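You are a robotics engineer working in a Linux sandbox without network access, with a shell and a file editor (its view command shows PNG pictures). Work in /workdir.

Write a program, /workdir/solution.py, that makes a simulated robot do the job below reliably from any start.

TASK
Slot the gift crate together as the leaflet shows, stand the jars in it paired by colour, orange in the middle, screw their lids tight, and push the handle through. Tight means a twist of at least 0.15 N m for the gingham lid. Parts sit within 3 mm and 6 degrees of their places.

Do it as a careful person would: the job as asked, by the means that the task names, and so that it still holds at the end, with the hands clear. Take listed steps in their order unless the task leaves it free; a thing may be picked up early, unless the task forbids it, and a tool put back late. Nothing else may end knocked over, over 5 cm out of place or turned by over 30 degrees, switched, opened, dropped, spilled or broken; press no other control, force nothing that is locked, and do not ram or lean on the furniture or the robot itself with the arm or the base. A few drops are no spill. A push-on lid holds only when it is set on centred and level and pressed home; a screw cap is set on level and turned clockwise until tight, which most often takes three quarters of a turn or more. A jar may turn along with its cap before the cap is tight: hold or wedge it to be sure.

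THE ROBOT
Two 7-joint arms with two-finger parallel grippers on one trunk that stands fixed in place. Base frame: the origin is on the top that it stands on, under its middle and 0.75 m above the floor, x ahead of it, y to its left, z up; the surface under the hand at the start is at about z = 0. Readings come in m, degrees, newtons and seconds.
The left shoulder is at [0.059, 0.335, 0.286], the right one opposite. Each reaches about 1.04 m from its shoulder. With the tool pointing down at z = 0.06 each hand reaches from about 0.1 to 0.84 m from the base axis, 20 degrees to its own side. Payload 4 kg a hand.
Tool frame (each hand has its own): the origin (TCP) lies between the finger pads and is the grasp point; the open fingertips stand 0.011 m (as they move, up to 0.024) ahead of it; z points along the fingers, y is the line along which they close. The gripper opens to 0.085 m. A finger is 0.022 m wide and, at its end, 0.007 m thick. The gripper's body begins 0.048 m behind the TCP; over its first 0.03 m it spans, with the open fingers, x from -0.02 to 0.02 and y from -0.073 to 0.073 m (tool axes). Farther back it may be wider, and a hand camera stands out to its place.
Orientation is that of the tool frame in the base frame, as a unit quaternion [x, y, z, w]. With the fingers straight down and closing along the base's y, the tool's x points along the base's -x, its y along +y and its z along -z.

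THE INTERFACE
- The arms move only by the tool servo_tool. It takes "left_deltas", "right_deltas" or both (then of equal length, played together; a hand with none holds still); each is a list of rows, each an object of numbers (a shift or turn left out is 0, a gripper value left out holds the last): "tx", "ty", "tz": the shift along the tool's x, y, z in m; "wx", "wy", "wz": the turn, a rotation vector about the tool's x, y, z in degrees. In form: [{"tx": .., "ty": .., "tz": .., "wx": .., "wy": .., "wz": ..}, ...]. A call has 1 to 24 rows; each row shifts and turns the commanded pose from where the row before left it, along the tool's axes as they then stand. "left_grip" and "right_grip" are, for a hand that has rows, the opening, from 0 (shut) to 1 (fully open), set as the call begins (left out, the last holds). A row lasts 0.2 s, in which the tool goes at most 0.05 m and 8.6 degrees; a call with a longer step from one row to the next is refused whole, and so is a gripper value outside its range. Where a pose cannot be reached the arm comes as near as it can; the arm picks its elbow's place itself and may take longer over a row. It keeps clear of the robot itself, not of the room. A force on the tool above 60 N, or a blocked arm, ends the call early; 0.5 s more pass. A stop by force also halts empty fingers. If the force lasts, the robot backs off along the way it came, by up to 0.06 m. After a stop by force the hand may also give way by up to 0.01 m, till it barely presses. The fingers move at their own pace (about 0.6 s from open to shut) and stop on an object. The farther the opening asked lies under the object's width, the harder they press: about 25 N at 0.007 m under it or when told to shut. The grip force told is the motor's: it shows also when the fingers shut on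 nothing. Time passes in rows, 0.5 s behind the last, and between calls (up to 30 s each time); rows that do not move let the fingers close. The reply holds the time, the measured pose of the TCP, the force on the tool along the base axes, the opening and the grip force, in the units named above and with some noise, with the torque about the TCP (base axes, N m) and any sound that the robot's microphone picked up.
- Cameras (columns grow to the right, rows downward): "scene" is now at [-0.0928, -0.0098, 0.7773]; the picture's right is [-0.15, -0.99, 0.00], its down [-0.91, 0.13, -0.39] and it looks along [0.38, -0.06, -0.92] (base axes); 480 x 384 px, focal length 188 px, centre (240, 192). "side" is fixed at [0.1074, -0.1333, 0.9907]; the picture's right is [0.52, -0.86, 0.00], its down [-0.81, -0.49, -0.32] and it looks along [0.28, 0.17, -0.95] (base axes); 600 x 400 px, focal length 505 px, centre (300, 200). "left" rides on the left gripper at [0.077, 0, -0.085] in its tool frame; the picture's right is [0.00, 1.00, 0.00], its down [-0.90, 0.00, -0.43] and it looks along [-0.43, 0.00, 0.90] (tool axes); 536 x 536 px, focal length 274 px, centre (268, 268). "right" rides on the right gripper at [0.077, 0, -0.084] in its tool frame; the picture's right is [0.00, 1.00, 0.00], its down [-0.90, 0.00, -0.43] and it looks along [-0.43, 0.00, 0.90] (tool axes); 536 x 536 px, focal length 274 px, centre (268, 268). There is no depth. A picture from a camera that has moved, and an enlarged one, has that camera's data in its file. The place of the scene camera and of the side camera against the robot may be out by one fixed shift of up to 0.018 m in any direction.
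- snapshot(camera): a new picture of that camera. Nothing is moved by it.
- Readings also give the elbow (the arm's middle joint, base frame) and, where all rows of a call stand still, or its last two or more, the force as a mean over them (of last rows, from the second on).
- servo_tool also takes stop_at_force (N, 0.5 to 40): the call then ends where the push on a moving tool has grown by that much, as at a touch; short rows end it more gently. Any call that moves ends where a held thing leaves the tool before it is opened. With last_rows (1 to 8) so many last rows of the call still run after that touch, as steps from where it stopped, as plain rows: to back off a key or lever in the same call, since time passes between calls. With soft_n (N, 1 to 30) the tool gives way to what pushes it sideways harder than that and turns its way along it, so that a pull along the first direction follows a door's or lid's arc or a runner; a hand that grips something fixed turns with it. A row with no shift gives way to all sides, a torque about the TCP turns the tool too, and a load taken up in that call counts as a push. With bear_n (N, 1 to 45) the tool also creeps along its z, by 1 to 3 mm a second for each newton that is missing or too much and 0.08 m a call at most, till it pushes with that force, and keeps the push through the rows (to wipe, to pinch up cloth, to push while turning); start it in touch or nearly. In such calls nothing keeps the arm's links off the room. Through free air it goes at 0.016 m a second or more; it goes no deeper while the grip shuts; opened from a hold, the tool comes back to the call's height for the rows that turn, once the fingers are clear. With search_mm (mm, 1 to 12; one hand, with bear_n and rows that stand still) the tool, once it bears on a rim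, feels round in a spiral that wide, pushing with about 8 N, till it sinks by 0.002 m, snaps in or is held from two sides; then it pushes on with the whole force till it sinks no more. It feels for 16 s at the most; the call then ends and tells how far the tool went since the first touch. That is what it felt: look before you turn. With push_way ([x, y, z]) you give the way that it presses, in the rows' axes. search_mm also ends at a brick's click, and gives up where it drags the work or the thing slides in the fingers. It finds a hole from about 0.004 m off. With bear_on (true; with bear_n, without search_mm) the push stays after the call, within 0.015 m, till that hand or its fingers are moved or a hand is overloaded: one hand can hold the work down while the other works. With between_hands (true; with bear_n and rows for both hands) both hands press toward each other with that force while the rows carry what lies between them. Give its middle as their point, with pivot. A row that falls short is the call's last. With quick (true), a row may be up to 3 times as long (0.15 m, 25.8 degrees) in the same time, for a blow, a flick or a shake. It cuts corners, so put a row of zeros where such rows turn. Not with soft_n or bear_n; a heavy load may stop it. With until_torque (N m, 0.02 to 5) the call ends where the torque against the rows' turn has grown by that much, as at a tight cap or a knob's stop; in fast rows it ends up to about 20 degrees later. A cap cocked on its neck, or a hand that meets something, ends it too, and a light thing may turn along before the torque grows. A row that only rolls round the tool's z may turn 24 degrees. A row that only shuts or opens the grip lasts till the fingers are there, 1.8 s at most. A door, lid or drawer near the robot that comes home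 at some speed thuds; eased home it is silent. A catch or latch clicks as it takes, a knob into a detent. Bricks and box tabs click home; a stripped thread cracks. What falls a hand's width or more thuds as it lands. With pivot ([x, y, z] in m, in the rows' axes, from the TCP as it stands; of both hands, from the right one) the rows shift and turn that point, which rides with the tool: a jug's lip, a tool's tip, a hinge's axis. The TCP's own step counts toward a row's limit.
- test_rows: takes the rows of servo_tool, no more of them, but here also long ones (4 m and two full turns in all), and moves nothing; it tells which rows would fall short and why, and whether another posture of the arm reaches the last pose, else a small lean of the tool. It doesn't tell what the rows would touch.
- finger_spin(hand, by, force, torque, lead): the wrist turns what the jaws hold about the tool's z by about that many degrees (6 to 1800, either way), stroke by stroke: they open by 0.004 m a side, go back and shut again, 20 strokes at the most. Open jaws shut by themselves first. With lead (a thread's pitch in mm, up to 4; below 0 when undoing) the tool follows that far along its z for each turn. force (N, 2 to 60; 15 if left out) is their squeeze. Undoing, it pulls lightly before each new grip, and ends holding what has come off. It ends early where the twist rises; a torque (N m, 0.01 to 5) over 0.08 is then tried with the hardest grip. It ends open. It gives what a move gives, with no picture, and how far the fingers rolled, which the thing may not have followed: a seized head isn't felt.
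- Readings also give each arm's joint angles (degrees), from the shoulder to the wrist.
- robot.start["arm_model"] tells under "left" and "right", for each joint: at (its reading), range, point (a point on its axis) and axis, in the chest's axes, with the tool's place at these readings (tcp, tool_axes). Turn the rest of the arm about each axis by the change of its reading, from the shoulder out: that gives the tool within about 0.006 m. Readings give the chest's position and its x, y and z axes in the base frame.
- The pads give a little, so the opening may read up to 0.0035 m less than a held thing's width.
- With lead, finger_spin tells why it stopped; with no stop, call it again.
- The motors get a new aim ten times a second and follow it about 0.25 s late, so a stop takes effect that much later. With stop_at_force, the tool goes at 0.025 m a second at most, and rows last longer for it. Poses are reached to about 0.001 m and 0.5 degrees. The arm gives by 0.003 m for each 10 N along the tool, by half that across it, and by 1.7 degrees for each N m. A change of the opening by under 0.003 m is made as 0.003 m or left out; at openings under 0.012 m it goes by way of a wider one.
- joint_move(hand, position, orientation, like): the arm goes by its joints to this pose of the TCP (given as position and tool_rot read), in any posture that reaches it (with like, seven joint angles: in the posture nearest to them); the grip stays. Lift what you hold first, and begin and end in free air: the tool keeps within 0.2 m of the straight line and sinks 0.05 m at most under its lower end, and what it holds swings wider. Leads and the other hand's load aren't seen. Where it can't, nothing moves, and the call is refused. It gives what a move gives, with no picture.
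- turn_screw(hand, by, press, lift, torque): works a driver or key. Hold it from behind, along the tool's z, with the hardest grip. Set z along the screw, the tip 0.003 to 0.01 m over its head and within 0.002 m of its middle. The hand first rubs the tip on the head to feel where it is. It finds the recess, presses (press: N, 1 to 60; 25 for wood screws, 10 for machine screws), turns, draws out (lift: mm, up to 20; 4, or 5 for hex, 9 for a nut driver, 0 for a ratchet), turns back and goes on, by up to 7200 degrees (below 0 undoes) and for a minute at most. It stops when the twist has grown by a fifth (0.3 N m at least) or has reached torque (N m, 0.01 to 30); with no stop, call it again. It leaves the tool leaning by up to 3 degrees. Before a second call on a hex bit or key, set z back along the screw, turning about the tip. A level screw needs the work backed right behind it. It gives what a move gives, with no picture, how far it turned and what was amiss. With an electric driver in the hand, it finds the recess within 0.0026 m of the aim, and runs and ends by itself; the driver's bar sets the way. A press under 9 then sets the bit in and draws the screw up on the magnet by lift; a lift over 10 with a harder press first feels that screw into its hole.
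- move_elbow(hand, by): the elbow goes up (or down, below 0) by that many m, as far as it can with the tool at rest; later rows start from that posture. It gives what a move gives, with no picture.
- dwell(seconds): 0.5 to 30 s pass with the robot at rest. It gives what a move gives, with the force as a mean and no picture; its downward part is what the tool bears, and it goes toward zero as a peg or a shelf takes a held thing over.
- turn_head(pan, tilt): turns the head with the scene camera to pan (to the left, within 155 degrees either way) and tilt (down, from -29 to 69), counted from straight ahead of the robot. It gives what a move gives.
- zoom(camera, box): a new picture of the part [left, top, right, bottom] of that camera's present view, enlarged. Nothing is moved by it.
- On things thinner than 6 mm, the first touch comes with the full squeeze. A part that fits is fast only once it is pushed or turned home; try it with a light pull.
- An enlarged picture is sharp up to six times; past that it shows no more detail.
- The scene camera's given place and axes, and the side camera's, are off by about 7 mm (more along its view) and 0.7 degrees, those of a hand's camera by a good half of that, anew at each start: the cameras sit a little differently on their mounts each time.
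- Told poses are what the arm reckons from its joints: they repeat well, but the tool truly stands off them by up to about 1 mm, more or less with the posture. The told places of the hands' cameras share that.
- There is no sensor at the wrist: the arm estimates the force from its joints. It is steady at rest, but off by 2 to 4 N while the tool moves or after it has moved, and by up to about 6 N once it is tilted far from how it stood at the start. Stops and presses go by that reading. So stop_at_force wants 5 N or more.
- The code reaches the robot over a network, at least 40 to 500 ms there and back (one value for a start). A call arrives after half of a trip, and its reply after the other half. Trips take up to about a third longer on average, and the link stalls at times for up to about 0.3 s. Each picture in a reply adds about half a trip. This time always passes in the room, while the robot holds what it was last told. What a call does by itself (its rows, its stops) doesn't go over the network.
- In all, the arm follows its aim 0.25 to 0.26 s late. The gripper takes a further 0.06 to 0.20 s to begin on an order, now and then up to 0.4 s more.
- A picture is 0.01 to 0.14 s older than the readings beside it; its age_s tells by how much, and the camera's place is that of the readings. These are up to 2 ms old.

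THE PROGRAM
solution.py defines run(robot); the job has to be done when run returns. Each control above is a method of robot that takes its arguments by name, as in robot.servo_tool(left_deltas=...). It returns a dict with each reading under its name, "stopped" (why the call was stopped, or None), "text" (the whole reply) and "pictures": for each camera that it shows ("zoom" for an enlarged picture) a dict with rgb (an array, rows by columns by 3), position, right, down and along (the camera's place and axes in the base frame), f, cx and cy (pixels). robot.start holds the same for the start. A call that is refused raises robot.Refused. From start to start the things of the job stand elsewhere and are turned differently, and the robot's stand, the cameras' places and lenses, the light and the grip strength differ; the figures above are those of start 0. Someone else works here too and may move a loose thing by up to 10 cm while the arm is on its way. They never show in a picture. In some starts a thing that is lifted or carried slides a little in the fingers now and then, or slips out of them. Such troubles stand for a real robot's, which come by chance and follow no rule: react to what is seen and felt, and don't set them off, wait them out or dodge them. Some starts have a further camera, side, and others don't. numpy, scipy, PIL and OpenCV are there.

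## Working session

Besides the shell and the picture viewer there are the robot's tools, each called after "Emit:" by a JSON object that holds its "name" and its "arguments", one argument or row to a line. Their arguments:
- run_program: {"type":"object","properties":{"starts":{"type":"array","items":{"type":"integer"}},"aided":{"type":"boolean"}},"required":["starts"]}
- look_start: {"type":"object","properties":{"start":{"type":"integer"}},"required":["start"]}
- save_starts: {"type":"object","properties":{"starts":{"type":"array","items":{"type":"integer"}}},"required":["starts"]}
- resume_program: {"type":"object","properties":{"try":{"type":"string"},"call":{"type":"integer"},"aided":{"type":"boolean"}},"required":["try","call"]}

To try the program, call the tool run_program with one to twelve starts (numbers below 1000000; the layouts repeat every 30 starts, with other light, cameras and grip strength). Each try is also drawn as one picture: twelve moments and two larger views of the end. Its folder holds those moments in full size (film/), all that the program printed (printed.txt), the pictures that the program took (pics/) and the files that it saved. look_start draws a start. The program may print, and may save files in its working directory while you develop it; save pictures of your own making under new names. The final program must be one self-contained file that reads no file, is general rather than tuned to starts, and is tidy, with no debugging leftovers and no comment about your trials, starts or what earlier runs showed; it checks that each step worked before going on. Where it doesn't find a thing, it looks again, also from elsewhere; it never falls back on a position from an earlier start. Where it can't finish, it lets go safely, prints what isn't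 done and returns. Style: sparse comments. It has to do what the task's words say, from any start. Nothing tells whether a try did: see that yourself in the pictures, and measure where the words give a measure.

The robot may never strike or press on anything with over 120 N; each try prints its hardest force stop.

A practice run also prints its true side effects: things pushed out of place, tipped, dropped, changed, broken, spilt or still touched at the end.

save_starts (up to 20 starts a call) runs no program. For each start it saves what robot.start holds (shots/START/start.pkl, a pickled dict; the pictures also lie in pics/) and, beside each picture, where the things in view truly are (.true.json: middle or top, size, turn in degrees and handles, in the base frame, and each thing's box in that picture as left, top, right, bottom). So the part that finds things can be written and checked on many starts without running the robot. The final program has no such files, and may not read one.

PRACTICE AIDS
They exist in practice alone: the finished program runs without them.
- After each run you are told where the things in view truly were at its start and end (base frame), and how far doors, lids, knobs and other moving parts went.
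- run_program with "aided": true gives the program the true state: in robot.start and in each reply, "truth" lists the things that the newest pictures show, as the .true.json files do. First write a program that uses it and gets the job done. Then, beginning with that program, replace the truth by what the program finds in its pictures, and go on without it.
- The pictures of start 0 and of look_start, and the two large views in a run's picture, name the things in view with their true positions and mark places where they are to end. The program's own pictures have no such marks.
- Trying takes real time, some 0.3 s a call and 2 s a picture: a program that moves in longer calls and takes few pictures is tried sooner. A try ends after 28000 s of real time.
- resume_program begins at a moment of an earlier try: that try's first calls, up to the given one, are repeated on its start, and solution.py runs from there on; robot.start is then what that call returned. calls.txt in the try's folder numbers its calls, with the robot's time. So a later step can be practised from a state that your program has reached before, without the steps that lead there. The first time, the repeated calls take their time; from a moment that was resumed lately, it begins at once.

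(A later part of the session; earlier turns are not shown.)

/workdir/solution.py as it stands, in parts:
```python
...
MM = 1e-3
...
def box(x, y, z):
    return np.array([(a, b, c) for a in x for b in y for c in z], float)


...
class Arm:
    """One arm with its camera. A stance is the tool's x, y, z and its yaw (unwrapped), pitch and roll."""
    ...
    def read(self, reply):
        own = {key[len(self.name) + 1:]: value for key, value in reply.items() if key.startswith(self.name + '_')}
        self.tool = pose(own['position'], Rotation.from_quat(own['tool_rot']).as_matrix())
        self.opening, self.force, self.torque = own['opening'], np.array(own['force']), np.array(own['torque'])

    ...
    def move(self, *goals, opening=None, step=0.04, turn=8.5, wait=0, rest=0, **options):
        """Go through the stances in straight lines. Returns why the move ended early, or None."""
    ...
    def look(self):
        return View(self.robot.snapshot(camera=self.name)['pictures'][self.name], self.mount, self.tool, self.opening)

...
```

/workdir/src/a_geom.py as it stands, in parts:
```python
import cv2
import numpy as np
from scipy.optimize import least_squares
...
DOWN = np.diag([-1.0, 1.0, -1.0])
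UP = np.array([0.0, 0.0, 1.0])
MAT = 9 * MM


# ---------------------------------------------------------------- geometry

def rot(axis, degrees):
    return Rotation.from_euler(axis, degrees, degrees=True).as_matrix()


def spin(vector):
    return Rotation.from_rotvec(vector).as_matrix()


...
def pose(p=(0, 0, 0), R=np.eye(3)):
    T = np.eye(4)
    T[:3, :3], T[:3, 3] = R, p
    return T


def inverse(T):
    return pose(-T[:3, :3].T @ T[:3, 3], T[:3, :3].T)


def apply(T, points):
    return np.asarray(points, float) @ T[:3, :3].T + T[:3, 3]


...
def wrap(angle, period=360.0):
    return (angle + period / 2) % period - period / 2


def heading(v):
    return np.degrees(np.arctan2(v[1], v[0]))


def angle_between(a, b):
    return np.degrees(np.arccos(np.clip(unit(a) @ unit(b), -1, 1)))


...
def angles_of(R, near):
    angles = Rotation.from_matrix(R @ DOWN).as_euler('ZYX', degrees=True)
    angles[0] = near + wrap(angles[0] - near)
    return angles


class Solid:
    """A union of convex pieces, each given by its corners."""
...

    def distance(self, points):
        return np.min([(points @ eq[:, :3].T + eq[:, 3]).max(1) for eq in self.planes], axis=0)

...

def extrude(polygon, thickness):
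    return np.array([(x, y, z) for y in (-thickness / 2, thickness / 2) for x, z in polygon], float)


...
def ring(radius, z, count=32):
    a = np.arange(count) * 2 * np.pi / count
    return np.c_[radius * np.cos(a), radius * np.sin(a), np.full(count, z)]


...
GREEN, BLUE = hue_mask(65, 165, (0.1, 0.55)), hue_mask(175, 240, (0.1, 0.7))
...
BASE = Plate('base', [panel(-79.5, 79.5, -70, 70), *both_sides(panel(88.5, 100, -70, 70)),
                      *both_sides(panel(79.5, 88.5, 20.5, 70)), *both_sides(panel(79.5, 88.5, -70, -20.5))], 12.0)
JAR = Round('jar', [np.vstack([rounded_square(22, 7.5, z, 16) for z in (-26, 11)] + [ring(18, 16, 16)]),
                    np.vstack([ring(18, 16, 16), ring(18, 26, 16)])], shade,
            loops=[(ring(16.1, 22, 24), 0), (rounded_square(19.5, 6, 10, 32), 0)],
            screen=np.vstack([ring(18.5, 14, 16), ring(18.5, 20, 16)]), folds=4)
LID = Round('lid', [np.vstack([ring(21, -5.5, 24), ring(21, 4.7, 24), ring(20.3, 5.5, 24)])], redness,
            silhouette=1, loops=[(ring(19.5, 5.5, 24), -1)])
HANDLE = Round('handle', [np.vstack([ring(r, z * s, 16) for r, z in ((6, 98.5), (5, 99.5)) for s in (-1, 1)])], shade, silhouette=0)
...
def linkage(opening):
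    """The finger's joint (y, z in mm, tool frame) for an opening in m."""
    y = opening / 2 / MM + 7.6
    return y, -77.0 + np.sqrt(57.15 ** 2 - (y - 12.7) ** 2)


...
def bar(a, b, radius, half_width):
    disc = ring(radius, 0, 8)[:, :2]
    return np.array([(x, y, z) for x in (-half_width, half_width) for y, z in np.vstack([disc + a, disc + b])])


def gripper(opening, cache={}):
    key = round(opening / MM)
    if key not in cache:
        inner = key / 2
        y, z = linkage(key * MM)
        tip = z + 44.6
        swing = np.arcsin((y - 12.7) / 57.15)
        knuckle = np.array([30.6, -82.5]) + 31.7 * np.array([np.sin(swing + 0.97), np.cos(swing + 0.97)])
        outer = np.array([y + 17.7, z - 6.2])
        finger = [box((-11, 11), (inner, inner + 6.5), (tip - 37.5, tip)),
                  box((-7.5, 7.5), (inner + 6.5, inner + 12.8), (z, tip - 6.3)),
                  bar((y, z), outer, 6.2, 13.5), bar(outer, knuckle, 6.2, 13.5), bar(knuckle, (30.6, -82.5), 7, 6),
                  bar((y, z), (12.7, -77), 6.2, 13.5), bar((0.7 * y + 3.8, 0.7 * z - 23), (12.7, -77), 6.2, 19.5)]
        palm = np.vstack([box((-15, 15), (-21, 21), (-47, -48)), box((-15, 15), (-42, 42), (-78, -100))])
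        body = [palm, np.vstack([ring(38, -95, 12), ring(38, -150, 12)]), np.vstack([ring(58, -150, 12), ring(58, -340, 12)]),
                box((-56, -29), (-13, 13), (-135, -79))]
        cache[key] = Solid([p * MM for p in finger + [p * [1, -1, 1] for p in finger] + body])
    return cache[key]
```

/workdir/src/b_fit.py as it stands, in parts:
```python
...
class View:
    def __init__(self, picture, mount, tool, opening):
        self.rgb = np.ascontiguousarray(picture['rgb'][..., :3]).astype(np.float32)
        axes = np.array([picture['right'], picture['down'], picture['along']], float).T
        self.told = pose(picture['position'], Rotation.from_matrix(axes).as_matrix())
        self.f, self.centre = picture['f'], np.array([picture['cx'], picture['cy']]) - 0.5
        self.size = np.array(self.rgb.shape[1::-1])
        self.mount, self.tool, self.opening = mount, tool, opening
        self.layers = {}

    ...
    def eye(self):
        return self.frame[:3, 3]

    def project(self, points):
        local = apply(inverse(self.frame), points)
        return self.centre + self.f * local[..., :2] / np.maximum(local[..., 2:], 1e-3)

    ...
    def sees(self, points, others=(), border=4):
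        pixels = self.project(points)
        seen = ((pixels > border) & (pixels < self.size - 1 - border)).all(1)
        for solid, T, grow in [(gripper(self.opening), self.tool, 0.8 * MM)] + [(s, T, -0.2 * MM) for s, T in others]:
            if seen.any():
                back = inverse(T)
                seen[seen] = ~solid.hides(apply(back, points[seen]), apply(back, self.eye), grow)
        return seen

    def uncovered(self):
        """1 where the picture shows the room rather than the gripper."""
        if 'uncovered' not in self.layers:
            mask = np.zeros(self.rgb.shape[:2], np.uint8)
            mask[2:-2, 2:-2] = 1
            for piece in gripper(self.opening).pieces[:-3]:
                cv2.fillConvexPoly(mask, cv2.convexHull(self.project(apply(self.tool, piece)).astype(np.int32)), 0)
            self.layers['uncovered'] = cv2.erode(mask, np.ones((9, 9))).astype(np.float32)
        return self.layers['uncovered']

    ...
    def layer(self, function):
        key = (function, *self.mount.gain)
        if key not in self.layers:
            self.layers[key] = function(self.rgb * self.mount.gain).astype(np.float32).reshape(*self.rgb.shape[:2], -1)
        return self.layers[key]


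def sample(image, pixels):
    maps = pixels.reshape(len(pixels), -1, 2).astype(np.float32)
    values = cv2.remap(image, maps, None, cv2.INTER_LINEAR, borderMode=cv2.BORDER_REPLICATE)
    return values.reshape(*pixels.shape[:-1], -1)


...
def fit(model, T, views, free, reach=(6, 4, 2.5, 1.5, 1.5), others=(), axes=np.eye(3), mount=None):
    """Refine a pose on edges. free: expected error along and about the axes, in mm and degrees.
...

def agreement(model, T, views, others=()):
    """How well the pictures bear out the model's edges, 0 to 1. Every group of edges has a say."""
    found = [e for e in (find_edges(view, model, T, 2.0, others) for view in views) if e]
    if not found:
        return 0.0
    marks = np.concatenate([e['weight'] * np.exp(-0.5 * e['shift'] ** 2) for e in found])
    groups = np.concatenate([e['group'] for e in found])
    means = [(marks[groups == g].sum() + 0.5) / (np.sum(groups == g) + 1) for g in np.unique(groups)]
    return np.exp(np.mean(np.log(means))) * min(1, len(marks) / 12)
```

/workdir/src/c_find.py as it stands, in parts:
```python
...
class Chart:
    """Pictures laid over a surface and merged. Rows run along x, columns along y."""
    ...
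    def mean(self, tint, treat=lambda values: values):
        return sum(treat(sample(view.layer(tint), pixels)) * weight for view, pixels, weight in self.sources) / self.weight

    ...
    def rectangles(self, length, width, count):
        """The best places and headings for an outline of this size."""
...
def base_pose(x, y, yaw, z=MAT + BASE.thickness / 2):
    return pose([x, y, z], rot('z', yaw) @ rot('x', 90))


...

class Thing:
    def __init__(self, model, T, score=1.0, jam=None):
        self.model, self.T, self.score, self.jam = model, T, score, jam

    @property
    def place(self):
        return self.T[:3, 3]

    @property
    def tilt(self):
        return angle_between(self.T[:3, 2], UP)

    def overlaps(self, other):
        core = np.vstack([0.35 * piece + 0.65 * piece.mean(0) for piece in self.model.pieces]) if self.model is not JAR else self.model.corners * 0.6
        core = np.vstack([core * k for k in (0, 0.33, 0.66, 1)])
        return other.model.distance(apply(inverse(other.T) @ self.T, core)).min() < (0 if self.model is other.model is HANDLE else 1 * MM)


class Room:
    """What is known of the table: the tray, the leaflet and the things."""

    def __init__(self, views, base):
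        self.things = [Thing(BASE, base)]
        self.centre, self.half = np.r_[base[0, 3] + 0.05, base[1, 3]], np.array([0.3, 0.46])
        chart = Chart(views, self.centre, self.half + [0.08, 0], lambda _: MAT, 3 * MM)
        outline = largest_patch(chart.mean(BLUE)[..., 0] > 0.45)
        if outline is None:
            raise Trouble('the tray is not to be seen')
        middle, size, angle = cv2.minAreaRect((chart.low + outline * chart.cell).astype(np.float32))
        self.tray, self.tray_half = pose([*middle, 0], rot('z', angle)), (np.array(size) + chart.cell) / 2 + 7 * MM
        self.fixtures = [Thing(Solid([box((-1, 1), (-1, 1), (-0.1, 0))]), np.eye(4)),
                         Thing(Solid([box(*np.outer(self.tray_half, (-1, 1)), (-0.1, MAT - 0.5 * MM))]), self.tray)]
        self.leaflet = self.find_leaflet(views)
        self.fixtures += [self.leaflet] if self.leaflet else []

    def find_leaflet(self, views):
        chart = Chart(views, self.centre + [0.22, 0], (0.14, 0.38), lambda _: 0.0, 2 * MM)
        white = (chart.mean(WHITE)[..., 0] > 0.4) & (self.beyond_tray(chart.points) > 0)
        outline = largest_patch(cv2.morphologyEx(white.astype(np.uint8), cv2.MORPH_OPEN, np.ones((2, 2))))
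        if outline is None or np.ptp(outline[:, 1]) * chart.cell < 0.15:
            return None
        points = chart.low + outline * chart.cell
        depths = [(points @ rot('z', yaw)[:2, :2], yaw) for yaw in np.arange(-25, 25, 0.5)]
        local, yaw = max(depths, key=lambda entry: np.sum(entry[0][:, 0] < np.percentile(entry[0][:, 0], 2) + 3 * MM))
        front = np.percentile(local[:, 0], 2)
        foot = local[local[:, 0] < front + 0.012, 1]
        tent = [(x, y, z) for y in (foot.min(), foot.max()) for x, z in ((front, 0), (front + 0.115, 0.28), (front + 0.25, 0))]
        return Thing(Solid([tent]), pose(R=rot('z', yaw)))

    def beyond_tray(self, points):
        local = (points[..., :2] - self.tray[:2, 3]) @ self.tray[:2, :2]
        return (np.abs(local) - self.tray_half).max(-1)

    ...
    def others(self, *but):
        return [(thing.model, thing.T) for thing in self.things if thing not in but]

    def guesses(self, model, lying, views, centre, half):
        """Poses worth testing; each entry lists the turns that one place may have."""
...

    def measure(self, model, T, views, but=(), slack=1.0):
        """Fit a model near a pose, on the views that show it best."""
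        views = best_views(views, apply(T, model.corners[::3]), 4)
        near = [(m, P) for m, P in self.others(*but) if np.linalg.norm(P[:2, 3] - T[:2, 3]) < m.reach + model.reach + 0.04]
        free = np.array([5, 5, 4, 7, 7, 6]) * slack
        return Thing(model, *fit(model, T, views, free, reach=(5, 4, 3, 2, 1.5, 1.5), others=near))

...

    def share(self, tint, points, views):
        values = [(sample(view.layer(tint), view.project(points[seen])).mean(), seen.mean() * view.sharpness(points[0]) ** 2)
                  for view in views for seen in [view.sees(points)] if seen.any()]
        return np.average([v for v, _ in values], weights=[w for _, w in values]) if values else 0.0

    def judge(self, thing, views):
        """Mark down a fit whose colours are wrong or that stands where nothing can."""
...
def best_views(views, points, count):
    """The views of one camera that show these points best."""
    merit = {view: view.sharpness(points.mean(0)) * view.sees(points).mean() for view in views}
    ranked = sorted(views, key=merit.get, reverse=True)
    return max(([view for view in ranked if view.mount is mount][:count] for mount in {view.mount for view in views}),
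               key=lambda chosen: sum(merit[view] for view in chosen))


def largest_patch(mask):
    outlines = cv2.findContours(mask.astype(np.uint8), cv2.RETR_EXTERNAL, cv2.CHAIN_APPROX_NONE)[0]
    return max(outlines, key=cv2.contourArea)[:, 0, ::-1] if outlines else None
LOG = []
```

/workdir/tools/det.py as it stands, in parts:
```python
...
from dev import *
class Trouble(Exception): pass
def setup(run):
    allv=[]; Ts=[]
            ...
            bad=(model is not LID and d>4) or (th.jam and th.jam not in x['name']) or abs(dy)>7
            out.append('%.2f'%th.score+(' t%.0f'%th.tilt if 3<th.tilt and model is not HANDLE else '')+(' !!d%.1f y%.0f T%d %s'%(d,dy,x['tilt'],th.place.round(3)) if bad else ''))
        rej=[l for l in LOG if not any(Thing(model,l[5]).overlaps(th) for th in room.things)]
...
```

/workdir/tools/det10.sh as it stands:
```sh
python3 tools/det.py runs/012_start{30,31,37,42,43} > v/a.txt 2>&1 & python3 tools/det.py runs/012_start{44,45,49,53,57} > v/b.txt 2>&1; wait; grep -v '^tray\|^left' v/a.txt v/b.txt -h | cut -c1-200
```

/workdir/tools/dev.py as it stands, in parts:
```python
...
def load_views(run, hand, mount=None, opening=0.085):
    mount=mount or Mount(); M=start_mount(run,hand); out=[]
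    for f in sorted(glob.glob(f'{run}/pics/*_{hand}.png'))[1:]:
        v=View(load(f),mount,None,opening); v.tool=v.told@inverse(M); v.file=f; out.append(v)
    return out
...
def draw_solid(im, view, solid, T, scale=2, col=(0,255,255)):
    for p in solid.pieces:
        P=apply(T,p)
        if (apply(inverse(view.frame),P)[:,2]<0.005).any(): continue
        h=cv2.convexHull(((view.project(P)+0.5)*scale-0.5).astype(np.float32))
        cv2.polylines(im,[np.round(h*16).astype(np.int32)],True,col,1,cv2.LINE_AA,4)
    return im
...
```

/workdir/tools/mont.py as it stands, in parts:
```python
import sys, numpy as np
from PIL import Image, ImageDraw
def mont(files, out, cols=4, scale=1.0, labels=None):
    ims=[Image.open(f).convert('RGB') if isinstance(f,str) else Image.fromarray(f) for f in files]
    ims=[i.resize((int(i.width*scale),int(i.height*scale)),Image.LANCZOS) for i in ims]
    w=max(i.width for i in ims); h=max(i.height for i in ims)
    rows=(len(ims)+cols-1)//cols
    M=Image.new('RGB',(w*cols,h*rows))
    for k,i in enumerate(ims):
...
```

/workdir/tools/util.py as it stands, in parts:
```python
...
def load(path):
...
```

```bash
cd /workdir && cat > src/run_hand.py <<'EOF'

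import builtins, time, pickle
def print(*a):
    with open('log.txt', 'a') as f: builtins.print(*a, file=f)
np.set_printoptions(precision=4, suppress=True, linewidth=170)
def run(robot):
    L, R = Arm(robot, 'left'), Arm(robot, 'right')
    out = []
    def shot(tag, why):
        r = robot.dwell(seconds=0.5); L.read(r); R.read(r)
        print(tag, why, L.tool[:3, 3], r['left_joint angles'], R.tool[:3, 3], r['right_joint angles'])
        L.look(); R.look(); out.append((L.tool, L.opening, R.tool, R.opening))
    shot('a', (R.move([0.42, -0.12, 0.25, -180, 0, 0], opening=0.047), L.move([0.34, 0.10, 0.33, 180, 0, 0], [0.40, 0.08, 0.33, 180, 0, 80])))
    shot('b', (R.move([0.42, -0.12, 0.25, -90, 0, 0], opening=0.016),))
    shot('c', (L.move([0.40, 0.10, 0.25, 180, 0, 45], opening=0.03), R.move([0.42, -0.12, 0.25, -180, 0, -45])))
    shot('d', (L.move([0.425, 0.0, 0.22, 180, 0, 45]), R.move([0.375, -0.05, 0.27, -180, 0, -45]), R.move([0.375, -0.0, 0.22, -180, 0, -45])))
    shot('e', (R.move([0.375, -0.1, 0.30, -180, 0, -45], [0.375, -0.2, 0.30, -90, 0, 0], [0.375, -0.1, 0.30, 0, 0, 45], [0.375, 0, 0.22, 0, 0, 45]),))
    pickle.dump(out, open('hands.pkl', 'wb'))
EOF
cat src/[abd]_*.py src/run_hand.py > solution.py; sed -n '/def run/,$p' runs/011_start4/solution.py | head -60
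```

```text
def run(robot):
    L, R = Arm(robot, 'left'), Arm(robot, 'right')
    fetch(R, (0.36, -0.155), 0.009, -255, (0.3673, -0.0005), -60)
    for k in range(3):
        for j in range(12):
            R.go([*R.p[:2], R.p[2] - 0.004 * 10 / 360], a=R.a[0] - 10, turn=5, rest=2)
            print(k, R.a[0], R.mp[2], R.f[2], R.tq[2], R.open, tr(R.rep))
        R.snap()
        R.go(grip=0.048); print('open', R.tq[2], tr(R.rep)); R.go(a=-60); R.go(grip=0.0); print('shut', R.tq[2], tr(R.rep))
    R.go(grip=0.048); R.go([*R.p[:2], 0.2]); R.snap()
```

Emit:
{"name": "run_program", "arguments": {
  "starts": [4],
  "aided": true
}}

```text
start 4: the program ran to its end; ended at 49 s after 26 calls; force stops 0; side effects: none; picture: runs/013_start4/film.png
truly, at the start (base frame, m): crate end middle [0.348, 0.22, 0.072], turned -90.0 degrees; crate side middle [0.515, 0.27, 0.028], turned -90.0 degrees; short divider middle [0.455, 0.07, 0.024], turned -90.0 degrees; crate end middle [0.292, 0.22, 0.072], turned -90.0 degrees; crate side middle [0.463, 0.27, 0.028], turned -90.0 degrees; short divider middle [0.455, -0.07, 0.024], turned -90.0 degrees; long divider middle [0.408, 0.27, 0.024], turned -90.0 degrees; little cherry jam jar middle [0.513, -0.17, 0.035], turned -90.0 degrees; little cherry jam jar middle [0.437, -0.25, 0.035], turned -90.0 degrees; little apricot jam jar middle [0.533, -0.238, 0.035], turned -67.0 degrees; little apricot jam jar middle [0.437, -0.33, 0.035], turned -90.0 degrees; little grape jam jar middle [0.513, -0.33, 0.035], turned -90.0 degrees; little grape jam jar middle [0.437, -0.17, 0.035], turned -90.0 degrees; crate handle middle [0.515, 0.0, 0.023], turned 0.0 degrees; gingham lid middle [0.36, -0.155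, 0.015], turned -143.0 degrees; gingham lid middle [0.196, -0.176, 0.006], turned 12.0 degrees
truly, at the end (base frame, m): crate end middle [0.348, 0.22, 0.072], turned -90.0 degrees; crate side middle [0.515, 0.27, 0.028], turned -90.0 degrees; short divider middle [0.455, 0.07, 0.024], turned -90.0 degrees; crate end middle [0.292, 0.22, 0.072], turned -90.0 degrees; crate side middle [0.463, 0.27, 0.028], turned -90.0 degrees; short divider middle [0.455, -0.07, 0.024], turned -90.0 degrees; long divider middle [0.408, 0.27, 0.024], turned -90.0 degrees; little cherry jam jar middle [0.513, -0.17, 0.035], turned -90.0 degrees; little cherry jam jar middle [0.437, -0.25, 0.035], turned -90.0 degrees; little apricot jam jar middle [0.533, -0.238, 0.035], turned -67.0 degrees; little apricot jam jar middle [0.437, -0.33, 0.035], turned -90.0 degrees; little grape jam jar middle [0.513, -0.33, 0.035], turned -90.0 degrees; little grape jam jar middle [0.437, -0.17, 0.035], turned -90.0 degrees; crate handle middle [0.515, 0.0, 0.023], turned 0.0 degrees; gingham lid middle [0.36, -0.155, 0.015], turned -143.0 degrees; gingham lid middle [0.196, -0.176, 0.006], turned 12.0 degrees
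```

```bash
cd /workdir && cat runs/013_start4/log.txt; cat > tools/t1.py <<'EOF'
import sys; sys.path.insert(0,'tools')
from dev import *
run='runs/013_start4'
L=load_views(run,'left'); R=load_views(run,'right'); st=pickle.load(open(run+'/hands.pkl','rb'))
CAM=Solid([box((55,100),(-24,24),(-65,-115))*MM])
ims=[]
for k,v in ((0,L[0]),(1,L[1]),(2,L[2]),(3,L[3]),(3,R[3]),(4,R[4])):
    T,o=(st[k][2:] if v in L else st[k][:2])
    im=cv2.resize(v.rgb.astype(np.uint8),None,fx=1.5,fy=1.5,interpolation=cv2.INTER_CUBIC)
    im=np.clip(255*(im/255.)**0.6,0,255).astype(np.uint8)
    if k<3: draw_solid(im,v,gripper(o),T,1.5); draw_solid(im,v,CAM,T,1.5,(255,0,0))
    ims.append(im)
mont(ims,'v/m.png',3,0.8)
EOF
python3 tools/t1.py
```

```text
a (None, None) [0.3997 0.0796 0.3306] [-7.1, 27.1, 2.8, 124.0, -77.3, 86.8, 61.6] [ 0.4201 -0.1203  0.2492] [11.6, 20.0, -24.7, 95.3, 8.6, 66.7, -38.7]
b (None,) [0.3997 0.0796 0.3306] [-7.1, 27.0, 2.8, 124.0, -77.3, 86.8, 61.7] [ 0.4201 -0.1203  0.249 ] [-3.0, 24.9, -47.6, 94.8, 19.5, 69.0, 40.7]
c (None, None) [0.4    0.0996 0.2503] [7.0, 16.0, 6.6, 119.0, -56.9, 60.9, 35.7] [ 0.4201 -0.1201  0.249 ] [-35.1, 24.9, -44.8, 114.3, -37.8, 48.5, 19.7]
d (None, None, None) [ 0.4247 -0.0005  0.2206] [17.2, 23.7, 0.6, 114.1, -64.9, 48.9, 31.1] [ 0.375  -0.0001  0.2189] [-17.8, 27.7, -49.7, 121.2, -47.0, 26.7, 15.5]
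e (None,) [ 0.4247 -0.0007  0.2206] [17.2, 23.7, 0.5, 114.1, -64.9, 48.9, 31.1] [ 0.3754 -0.      0.2193] [-31.4, 53.0, -86.1, 120.7, 45.5, 25.0, 107.2]
```

View /workdir/v/m.png

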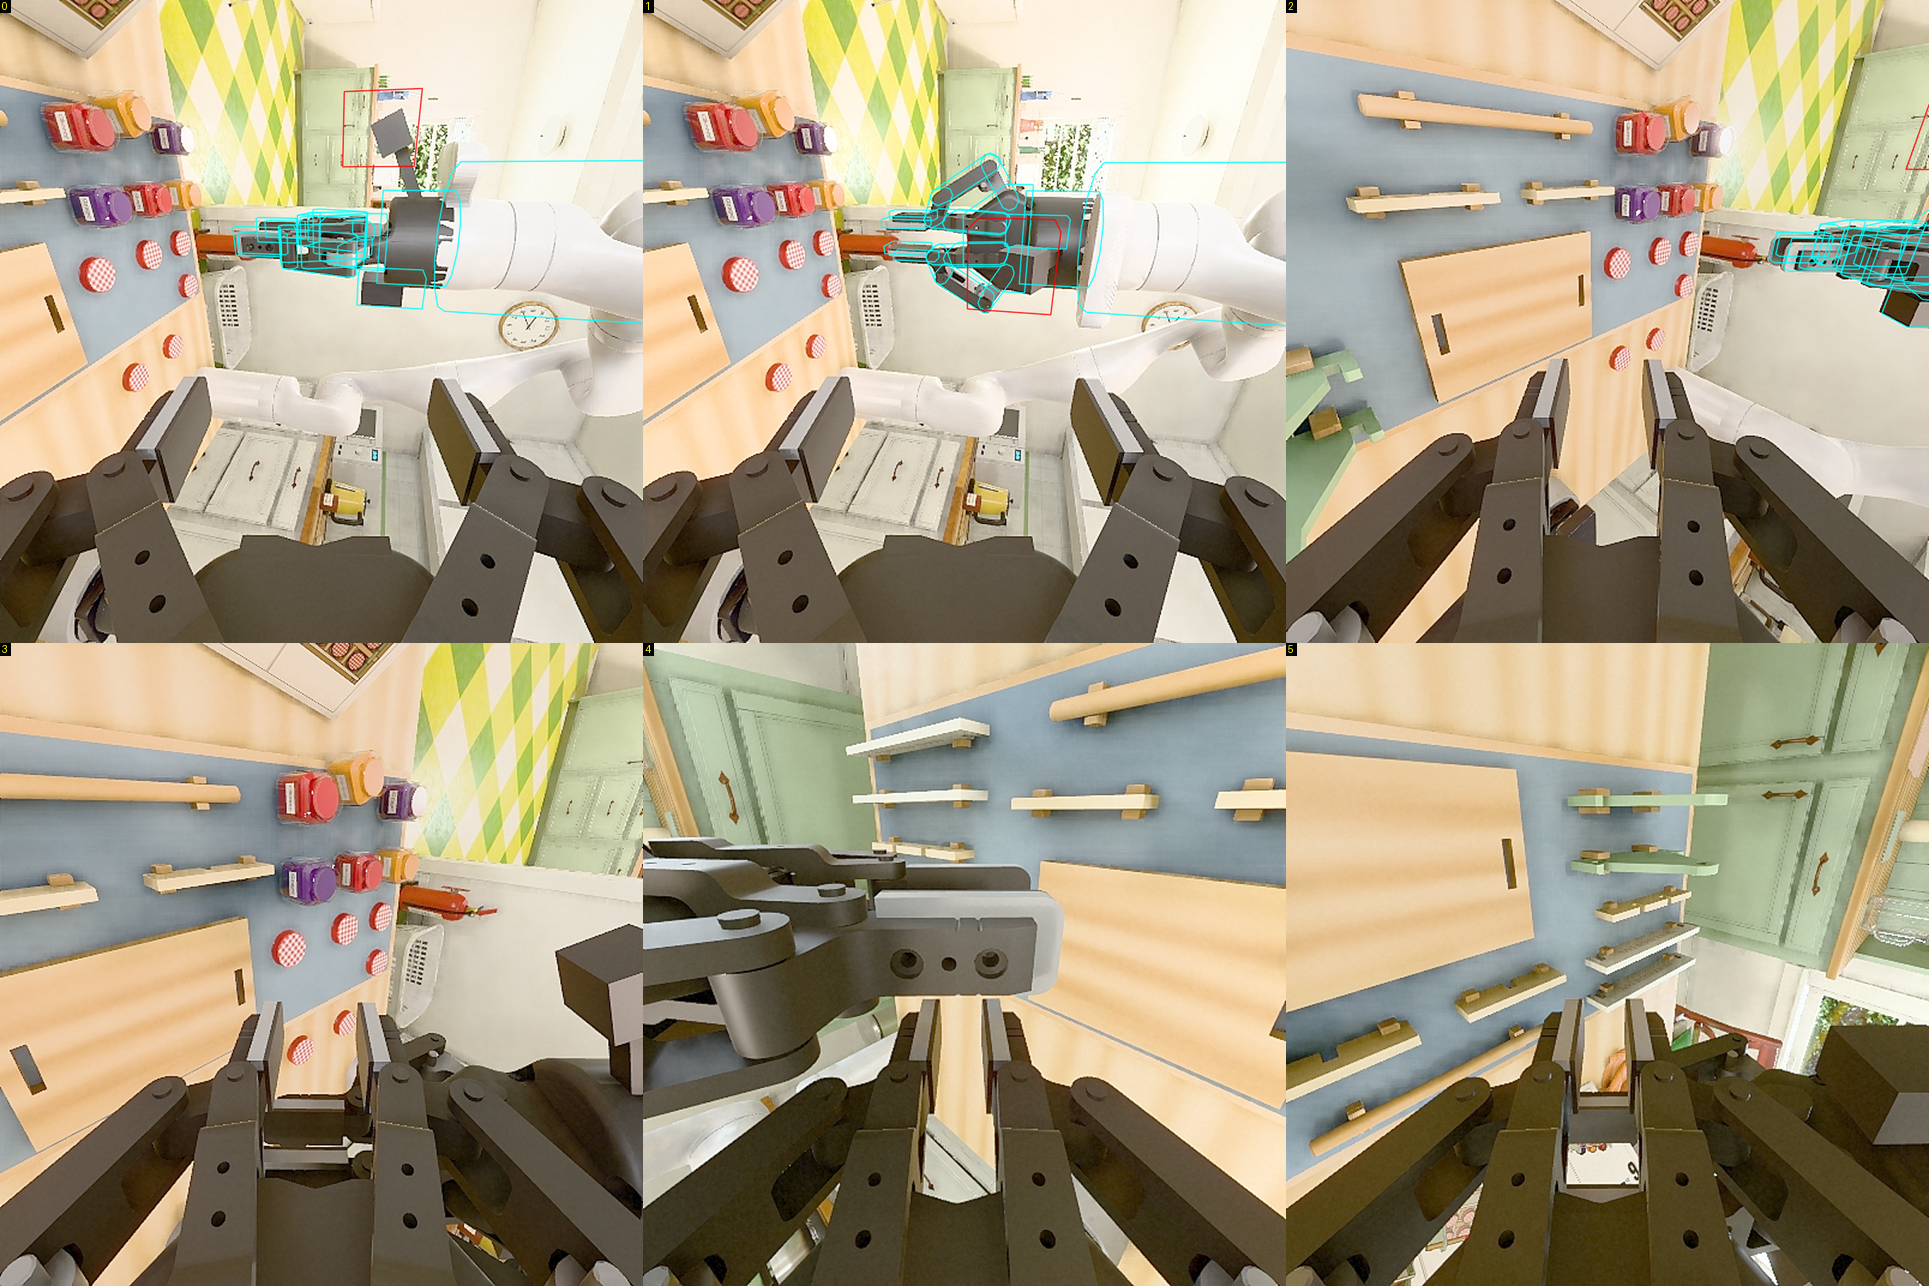

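```bash
cd /workdir && python3 - <<'EOF'
p='src/a_geom.py'; s=open(p).read()
s=s.replace('''import cv2
''','''from functools import cached_property, lru_cache

import cv2
''')
s=s.replace('''    return Rotation.from_euler(axis, degrees, degrees=True).as_matrix()
''','''    R, angle, k = np.eye(3), np.radians(degrees), 'xyz'.index(axis)
    R[k - 2, k - 2] = R[k - 1, k - 1] = np.cos(angle)
    R[k - 1, k - 2], R[k - 2, k - 1] = np.sin(angle), -np.sin(angle)
    return R
''')
s=s.replace('''    angles = Rotation.from_matrix(R @ DOWN).as_euler('ZYX', degrees=True)
    angles[0] = near + wrap(angles[0] - near)
    return angles
''','''    M = R @ DOWN
    return np.array([near + wrap(heading(M[:, 0]) - near), -np.degrees(np.arcsin(np.clip(M[2, 0], -1, 1))),
                     heading(M[2, [2, 1]])])


def apart(A, B):
    """The distance and the angle between two poses."""
    cosine = (np.trace(A[:3, :3].T @ B[:3, :3]) - 1) / 2
    return np.linalg.norm(A[:3, 3] - B[:3, 3]), np.degrees(np.arccos(np.clip(cosine, -1, 1)))


def close_to(A, B, distance, degrees):
    return all(np.less(apart(A, B), (distance, degrees)))


def shifted(T, shift, R=np.eye(3)):
    """A pose moved along the base's axes and turned about its own origin."""
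    return pose(T[:3, 3] + shift, R @ T[:3, :3])
''')
s=s.replace('''    def distance(self, points):
        return np.min(''','''    @cached_property
    def skin(self):
        """Points along the edges of the pieces."""
        points = []
        for piece in self.pieces:
            for a, b in {(min(i, j), max(i, j)) for face in ConvexHull(piece).simplices for i, j in zip(face, np.roll(face, 1))}:
                points.append(np.linspace(piece[a], piece[b], min(int(np.linalg.norm(piece[a] - piece[b]) / 0.005), 30) + 2))
        points = np.vstack(points)
        return points[np.unique(np.round(points / 0.002), axis=0, return_index=True)[1]]

    def distance(self, points):
        return np.min(''')
s=s.replace('''def extrude(polygon''','''def gap(a, A, b, B, within):
    """The distance between two posed solids, as far as it is less than within."""
    pairs = [(a, b, inverse(B) @ A), (b, a, inverse(A) @ B)]
    for one, other, T in pairs:
        corners = apply(T, one.corners)
        if (corners.min(0) > other.corners.max(0) + within).any() or (corners.max(0) < other.corners.min(0) - within).any():
            return within
    least = within
    for one, other, T in pairs:
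        points = apply(T, one.skin)
        points = points[((points > other.corners.min(0) - within) & (points < other.corners.max(0) + within)).all(1)]
        least = other.distance(points).min(initial=least)
    return least


def extrude(polygon''')
old=s[s.index('def gripper('):]
new='''@lru_cache(None)
def gripper_at(millimetres, whole):
    inner = millimetres / 2
    y, z = linkage(millimetres * MM)
    tip = z + 44.6
    swing = np.arcsin((y - 12.7) / 57.15)
    knuckle = np.array([30.6, -82.5]) + 31.7 * np.array([np.sin(swing + 0.97), np.cos(swing + 0.97)])
    outer = np.array([y + 17.7, z - 6.2])
    finger = [box((-11, 11), (inner, inner + 6.5), (tip - 37.5, tip)),
              box((-7.5, 7.5), (inner + 6.5, inner + 12.8), (z, tip - 6.3)),
              bar((y, z), outer, 6.2, 13.5), bar(outer, knuckle, 6.2, 13.5), bar(knuckle, (30.6, -82.5), 7, 6),
              bar((y, z), (12.7, -77), 6.2, 13.5), bar((0.7 * y + 3.8, 0.7 * z - 23), (12.7, -77), 6.2, 19.5)]
    palm = np.vstack([box((-15, 15), (-21, 21), (-47, -48)), box((-15, 15), (-42, 42), (-78, -100))])
    behind = [np.vstack([ring(39, -95, 12), ring(39, -150, 12)]), np.vstack([ring(52, -150, 12), ring(52, -340, 12)]),
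              box((-56, -29), (-13, 13), (-135, -79)), box((60, 96), (-15, 15), (-116, -79)),
              box((35, 70), (-8, 8), (-122, -98)), box((0, 75), (-48, 48), (-182, -150))]
    return Solid([p * MM for p in finger + [p * [1, -1, 1] for p in finger] + [palm] + behind * whole])


def fingers(opening):
    """The part of a hand that its own camera sees."""
    return gripper_at(round(opening / MM), False)


def hand(opening):
    return gripper_at(round(opening / MM), True)
'''
s=s.replace(old,new)
open(p,'w').write(s)

p='src/b_fit.py'; s=open(p).read()
s=s.replace("def __init__(self, picture, mount, tool, opening):","def __init__(self, picture, mount, tool, opening, blockers=()):")
s=s.replace("self.mount, self.tool, self.opening = mount, tool, opening\n","self.mount, self.tool, self.opening, self.blockers = mount, tool, opening, blockers\n")
s=s.replace("""        for solid, T, grow in [(gripper(self.opening), self.tool, 0.8 * MM)] + [(s, T, -0.2 * MM) for s, T in others]:
""","""        solids = [(fingers(self.opening), self.tool, 0.8 * MM)] + [(s, T, 1.5 * MM) for s, T in self.blockers]
        for solid, T, grow in solids + [(s, T, -0.2 * MM) for s, T in others]:
""")
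s=s.replace("gripper(self.opening).pieces[:-3]","fingers(self.opening).pieces")
s=s.replace('''def agreement(''','''def best_fit(model, T, views, free, others=(), axes=np.eye(3), enough=0.8):
    """A fit that also tries poses round about as long as the agreement is less than enough."""
    def fit_from(start):
        return fit(model, start, views, free, (5, 4, 3, 2, 1.5, 1.5), others, axes)

    best = fit_from(T)
    nudges = [(k, sign * free[k]) for k in range(6) for sign in (-1, 1) if free[k] > 1.5]
    for _ in range(3):
        if best[1] >= enough or not nudges:
            break
        better = max((fit_from(shifted(best[0], axes[:, k] * size * MM) if k < 3 else
                               shifted(best[0], 0, spin(axes[:, k - 3] * np.radians(size)))) for k, size in nudges),
                     key=lambda found: found[1])
        if better[1] < best[1] + 0.02:
            break
        best = better
    return best


def agreement(''')
s+='''

def weave(view, T):
    """The heading of the checks on a lid, within a quarter turn."""
    grid = np.mgrid[-16:17, -16:17].reshape(2, -1).T * MM
    points = apply(T, np.insert(grid[np.hypot(*grid.T) < 16.5 * MM], 2, LID.height / 2, axis=1))
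    points = points[view.sees(points)]
    if len(points) < 200:
        return None
    values = sample(view.layer(redness), view.project(points))[:, 0]
    along = (points - T[:3, 3]) @ ring(1, 0, 360)[:180].T
    waves = [np.abs((values - values.mean()) @ np.exp(2j * np.pi * along / period)) for period in np.arange(5, 9, 0.3) * MM]
    return float(np.argmax(np.reshape(waves, (-1, 2, 90)).prod(1).max(0)))
'''
open(p,'w').write(s)

p='src/c_find.py'; s=open(p).read()
s=s[:s.index('class Thing:')]+'''class Thing:
    """Something on the table. Once it is part of the crate, seat is its pose in the crate's frame."""

    def __init__(self, model, T, score=1.0):
        self.model, self.T, self.score = model, T, score
        self.jam = self.seat = None

    @property
    def place(self):
        return self.T[:3, 3]

    def overlaps(self, other):
        core = self.model.skin[::7] * 0.7
        inside = other.model.distance(apply(inverse(other.T) @ self.T, np.vstack([core, core / 2]))) < 1 * MM
        return inside.mean() > 0.15


class Crate:
    """The plates that stand in the crate so far, as one model."""

    def __init__(self, parts):
        self.parts, self.tint = parts, shade

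    def edges(self, view, T):
        found = []
        for number, part in enumerate(self.parts):
            points, halves, sign, group = part.model.edges(view, T @ part.seat)
            seen = view.sees(points, [(other.model, T @ other.seat) for other in self.parts if other is not part])
            found.append((points[seen], halves[seen], sign[seen], np.full(seen.sum(), number)))
        return [np.concatenate(column) for column in zip(*found)]


class Room:
    """What is known of the table: the tray, the leaflet, the crate's frame and the things."""

    def __init__(self, views, base):
        self.frame = pose([*base[:2, 3], 0], rot('z', wrap(heading(base[:3, 0]) - 90, 180)))
        self.things = [Thing(BASE, base)]
        self.things[0].seat = base_pose(0, 0, 90)
        self.centre, self.half = np.r_[base[0, 3] + 0.05, base[1, 3]], np.array([0.3, 0.46])
        chart = Chart(views, self.centre, self.half + [0.08, 0], lambda _: MAT, 3 * MM)
        outline = largest_patch(chart.mean(BLUE)[..., 0] > 0.45)
        if outline is None:
            raise Trouble('the tray is not to be seen')
        middle, size, angle = cv2.minAreaRect((chart.low + outline * chart.cell).astype(np.float32))
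        self.tray, self.tray_half = pose([*middle, 0], rot('z', angle)), (np.array(size) + chart.cell) / 2 + 7 * MM
        self.leaflet = self.find_leaflet(views)
        self.fixtures = [Thing(Solid([box((-1, 1), (-1, 1), (-0.1, 0))]), np.eye(4)),
                         Thing(Solid([box(*np.outer(self.tray_half, (-1, 1)), (-0.1, MAT - 0.5 * MM))]), self.tray)]
        self.fixtures += [self.leaflet] if self.leaflet else []

'''+s[s.index('    def find_leaflet('):s.index('    def measure(')]+'''    def measure(self, model, T, views, but=(), enough=0.0):
        """Fit a model near a pose, on the views that show it best."""
        views = best_views(views, apply(T, model.corners[::3]), 4)
        near = [(m, P) for m, P in self.others(*but) if np.linalg.norm(P[:2, 3] - T[:2, 3]) < m.reach + model.reach + 0.04]
        thing = Thing(model, *best_fit(model, T, views, (4.5, 4.5, 4.5, 8, 8, 8), near, T[:3, :3], enough))
        self.judge(thing, views)
        return thing

    def search(self, model, views, count, centre=None, half=None, but=()):
        """Find up to count more things of this kind than the room holds."""
        centre, half = (self.centre, self.half) if centre is None else (centre, np.array([half, half]))
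        known = [thing for thing in self.things if thing not in but]

        def distinct(things, least, most):
            kept = []
            for thing in sorted(things, key=lambda thing: -thing.score):
                if thing.score > least and len(kept) < most and not any(map(thing.overlaps, known + kept)):
                    kept.append(thing)
            return kept

        tried = []
        for lying in (0, 1)[:1 if model in (JAR, LID) else 2]:
            fresh = []
            for poses in self.guesses(model, lying, views, centre, half):
                guess = Thing(model, poses[0])
                if not any(guess.overlaps(thing) for thing in known if thing.model is not BASE):
                    if len(poses) > 1:
                        best = best_views(views, apply(guess.T, model.corners[::3]), 3)
                        guess.T = max(poses, key=lambda T: fit(model, T, best, (4, 4, 1, 1, 1, 3), reach=(4,))[1])
                    fresh.append(self.measure(model, guess.T, views, but))
            tried += [thing if thing.score > 0.72 else self.measure(model, thing.T, views, but, 0.72)
                      for thing in distinct(fresh, 0.25, count + 1)]
            if len(distinct(tried, 0.7, count)) == count:
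                break
        LOG.extend((model.name, 0, t.place.round(3), round(t.score, 2), t.jam, t.T) for t in tried)  # dbg
        return distinct(tried, 0.55, count)

    def track(self, thing, views):
        """Measure a loose thing again, or find it nearby if it was moved. Forgets a thing that isn't found."""
        seen = self.measure(thing.model, thing.T, views, [thing], 0.72)
        if seen.score < 0.55 or seen.jam != thing.jam:
            found = self.search(thing.model, views[-1:], 2, thing.place[:2], 0.16, [thing])
            seen = next((other for other in found if other.jam == thing.jam), None)
        if seen:
            thing.T, thing.score = seen.T, seen.score
        else:
            self.things.remove(thing)
        return seen is not None

    def track_crate(self, views):
        crate = Crate([thing for thing in self.things if thing.seat is not None and isinstance(thing.model, Plate)])

        def fit_from(place, yaw):
            return fit(crate, pose([*place[:2], 0], rot('z', yaw)), views, (4, 4, 1.5, 0.2, 0.2, 2), (8, 5, 3, 2, 1.5, 1.5),
                       self.others(*crate.parts))

        yaw = heading(self.frame[:3, 0])
        frame, score = fit_from(self.frame[:2, 3], yaw)
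        if score < 0.55:
            chart = Chart(views, self.frame[:2, 3], (0.24, 0.24), lambda _: MAT + BASE.thickness, 2 * MM)
            starts = [(place, yaw + wrap(turn - 90 - yaw, 180)) for place, turn in chart.rectangles(BASE.length, BASE.height, 4)]
            starts += [(self.frame[:3, 3] + shift, yaw) for shift in ring(0.008, 0, 6)]
            frame, score = max([(frame, score)] + [fit_from(*start) for start in starts], key=lambda found: found[1])
        trace('crate', score, frame)  # dbg
        if score < 0.45:
            return False
        self.frame = frame
        for thing in self.things:
            if thing.seat is not None:
                thing.T = frame @ thing.seat
        return True

    def unswept(self, points, views):
        """The share of these points that stand over the mat and that no view shows to be clear, as beside a rack."""
        doubtful = (self.beyond_tray(points) < -0.012) & (points[:, 2] < MAT + 0.014)
        for view in views:
            doubtful &= ~(view.sees(points) & (sample(view.layer(BLUE), view.project(points))[:, 0] > 0.5))
        return doubtful.mean()

'''+s[s.index('    def share('):]
s=s.replace("LOG = []\n","LOG = []  # dbg\n")
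open(p,'w').write(s)
p='src/a_geom.py'; s=open(p).read()
s=s.replace('''MAT = 9 * MM

''','''MAT = 9 * MM
LEAD = 4.5 * MM


class Trouble(Exception):
    pass

''')
open(p,'w').write(s)
p='tools/det.py'; s=open(p).read()
s=s.replace("class Trouble(Exception): pass\n","").replace("(' t%.0f'%th.tilt if 3<th.tilt and model is not HANDLE else '')","(' t%.0f'%tl if 3<(tl:=angle_between(th.T[:3,2],UP)) and model is not HANDLE else '')")
open(p,'w').write(s)
EOF
bash tools/det10.sh | grep -v "^  side\|^  handle" | cut -c1-150
```

```text
== 30
  end  0.87 | 0.87   best false None 4.2s
  long divider  0.74 t98   best false [ 0.537 -0.305  0.021] 0.37 5.2s
  short divider  0.90 | 0.82 t91   best false [0.654 0.283 0.015] 0.55 4.9s
  jar  0.81 t4 | 0.73 | 0.73 t5 | 0.72 | 0.71 t4 | 0.66 !!d0.9 y8 T0 [ 0.437 -0.33   0.034]   best false [0.684 0.301 0.028] 0.46 4.1s
  lid  0.79 | 0.74 | 0.74 | 0.72 | 0.70 | 0.68 t5   best false None 3.1s
== 31
  end  0.91 | 0.90   best false [0.329 0.224 0.066] 0.39 6.5s
  long divider  0.95   best false [0.669 0.258 0.022] 0.55 3.2s
  short divider  0.93 | 0.93   best false [0.667 0.286 0.015] 0.57 2.0s
  jar  0.85 t13 | 0.78 | 0.77 | 0.73 | 0.73 t4 | 0.69 !!d1.2 y8 T0 [ 0.438 -0.33   0.034]   best false None 3.1s
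  lid  0.83 | 0.81 | 0.73 t5 | 0.72 | 0.72 | 0.69   best false None 3.0s
== 37
  end  0.88 | 0.88   best false None 3.9s
  long divider  0.92   best false [ 0.444 -0.059  0.022] 0.30 2.1s
  short divider  0.92 | 0.90   best false [0.649 0.268 0.018] 0.52 1.7s
  jar  0.75 t11 | 0.73 | 0.72 | 0.72 | 0.71 | 0.70   best false None 3.7s
  lid  0.81 | 0.80 | 0.76 | 0.73 | 0.65 t6 | 0.63 t24   best false None 3.1s
== 42
  end  0.90 | 0.90   best false [0.322 0.224 0.069] 0.28 4.4s
  long divider  0.92   best false [0.455 0.043 0.024] 0.56 1.9s
  short divider  0.90 | 0.86 t90   best false [0.648 0.264 0.018] 0.54 4.6s
  jar  0.81 | 0.77 | 0.75 | 0.73 | 0.73 t5 | 0.66   best false None 3.0s
  lid  0.88 | 0.80 | 0.77 | 0.74 | 0.74 | 0.73 t4   best false None 1.9s
== 43
  end  0.87 | 0.85   best false None 4.0s
  long divider  0.92   best false [ 0.546 -0.285  0.027] 0.44 2.5s
  short divider  0.79 t85 | 0.74 t91   best false [0.646 0.263 0.018] 0.49 6.9s
  jar  0.86 | 0.79 | 0.78 | 0.76 | 0.71 | 0.70   best false [ 0.377 -0.316  0.036] 0.26 3.7s
  lid  0.93 | 0.89 | 0.87 | 0.82 | 0.75 | 0.73 t22   best false None 1.3s
== 44
  end  0.89 | 0.83   best false [0.215 0.218 0.073] 0.31 6.0s
  long divider  0.90   best false [ 0.355 -0.061  0.024] 0.42 3.2s
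  short divider  0.93 | 0.92   best false [0.547 0.262 0.019] 0.51 1.7s
  jar  0.82 | 0.76 | 0.75 | 0.75 t7 | 0.75 | 0.68 !!d1.5 y-9 T0 [ 0.337 -0.331  0.034]   best false [0.58  0.301 0.033] 0.48 3.2s
  lid  0.83 | 0.82 | 0.82 t3 | 0.80 | 0.74 | 0.73 t4   best false None 1.3s
== 45
  end  0.90 | 0.88   best false None 3.9s
  long divider  0.93   best false [ 0.455 -0.041  0.024] 0.55 2.0s
  short divider  0.91 | 0.90 t7   best false [0.668 0.287 0.014] 0.50 3.1s
  jar  0.80 | 0.74 | 0.73 | 0.72 t3 | 0.69 | 0.68 !!d1.8 y7 T0 [ 0.533 -0.265  0.035]   best false None 3.1s
  lid  0.86 | 0.77 | 0.75 | 0.74 | 0.74 | 0.72 t4   best false None 1.7s
== 49
  end  0.89 | 0.88   best false [0.325 0.223 0.07 ] 0.26 4.4s
  long divider  0.90   best false [ 0.549 -0.282  0.023] 0.46 2.7s
  short divider  0.93 | 0.82 t77   best false [0.656 0.264 0.017] 0.52 7.0s
  jar  0.81 | 0.80 | 0.78 | 0.76 | 0.73 | 0.67 !!d1.0 y8 T0 [ 0.438 -0.33   0.035]   best false [0.686 0.258 0.029] 0.56 4.2s
  lid  0.87 | 0.86 | 0.79 | 0.77 | 0.76 | 0.75 t3   best false None 1.4s
== 53
  end  0.82 | 0.78   best false None 3.9s
  long divider  0.86   best false [ 0.458 -0.053  0.024] 0.38 2.4s
  short divider  0.90 t7 | 0.90   best false [0.451 0.225 0.023] 0.52 2.3s
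  jar  0.80 t3 | 0.76 | 0.76 | 0.76 | 0.74 t4 | 0.68 !!d0.6 y7 T0 [ 0.438 -0.33   0.035]   best false [0.688 0.308 0.027] 0.52 3.4s
  lid  0.87 | 0.87 | 0.85 | 0.78 | 0.76 | 0.74 t3   best false None 1.2s
== 57
  end  0.87 | 0.87   best false [0.323 0.223 0.072] 0.31 4.9s
  long divider  0.90   best false [ 0.544 -0.308  0.024] 0.44 2.4s
  short divider  0.87 | 0.82 t7   best false [0.649 0.264 0.015] 0.53 2.9s
  jar  0.83 | 0.79 | 0.77 | 0.77 | 0.76 | 0.70 !!d1.8 y8 T0 [ 0.437 -0.332  0.035]   best false [0.682 0.301 0.028] 0.54 3.1s
  lid  0.89 | 0.86 | 0.84 t3 | 0.83 | 0.75 t4 | 0.73 t4   best false None 1.3s
```

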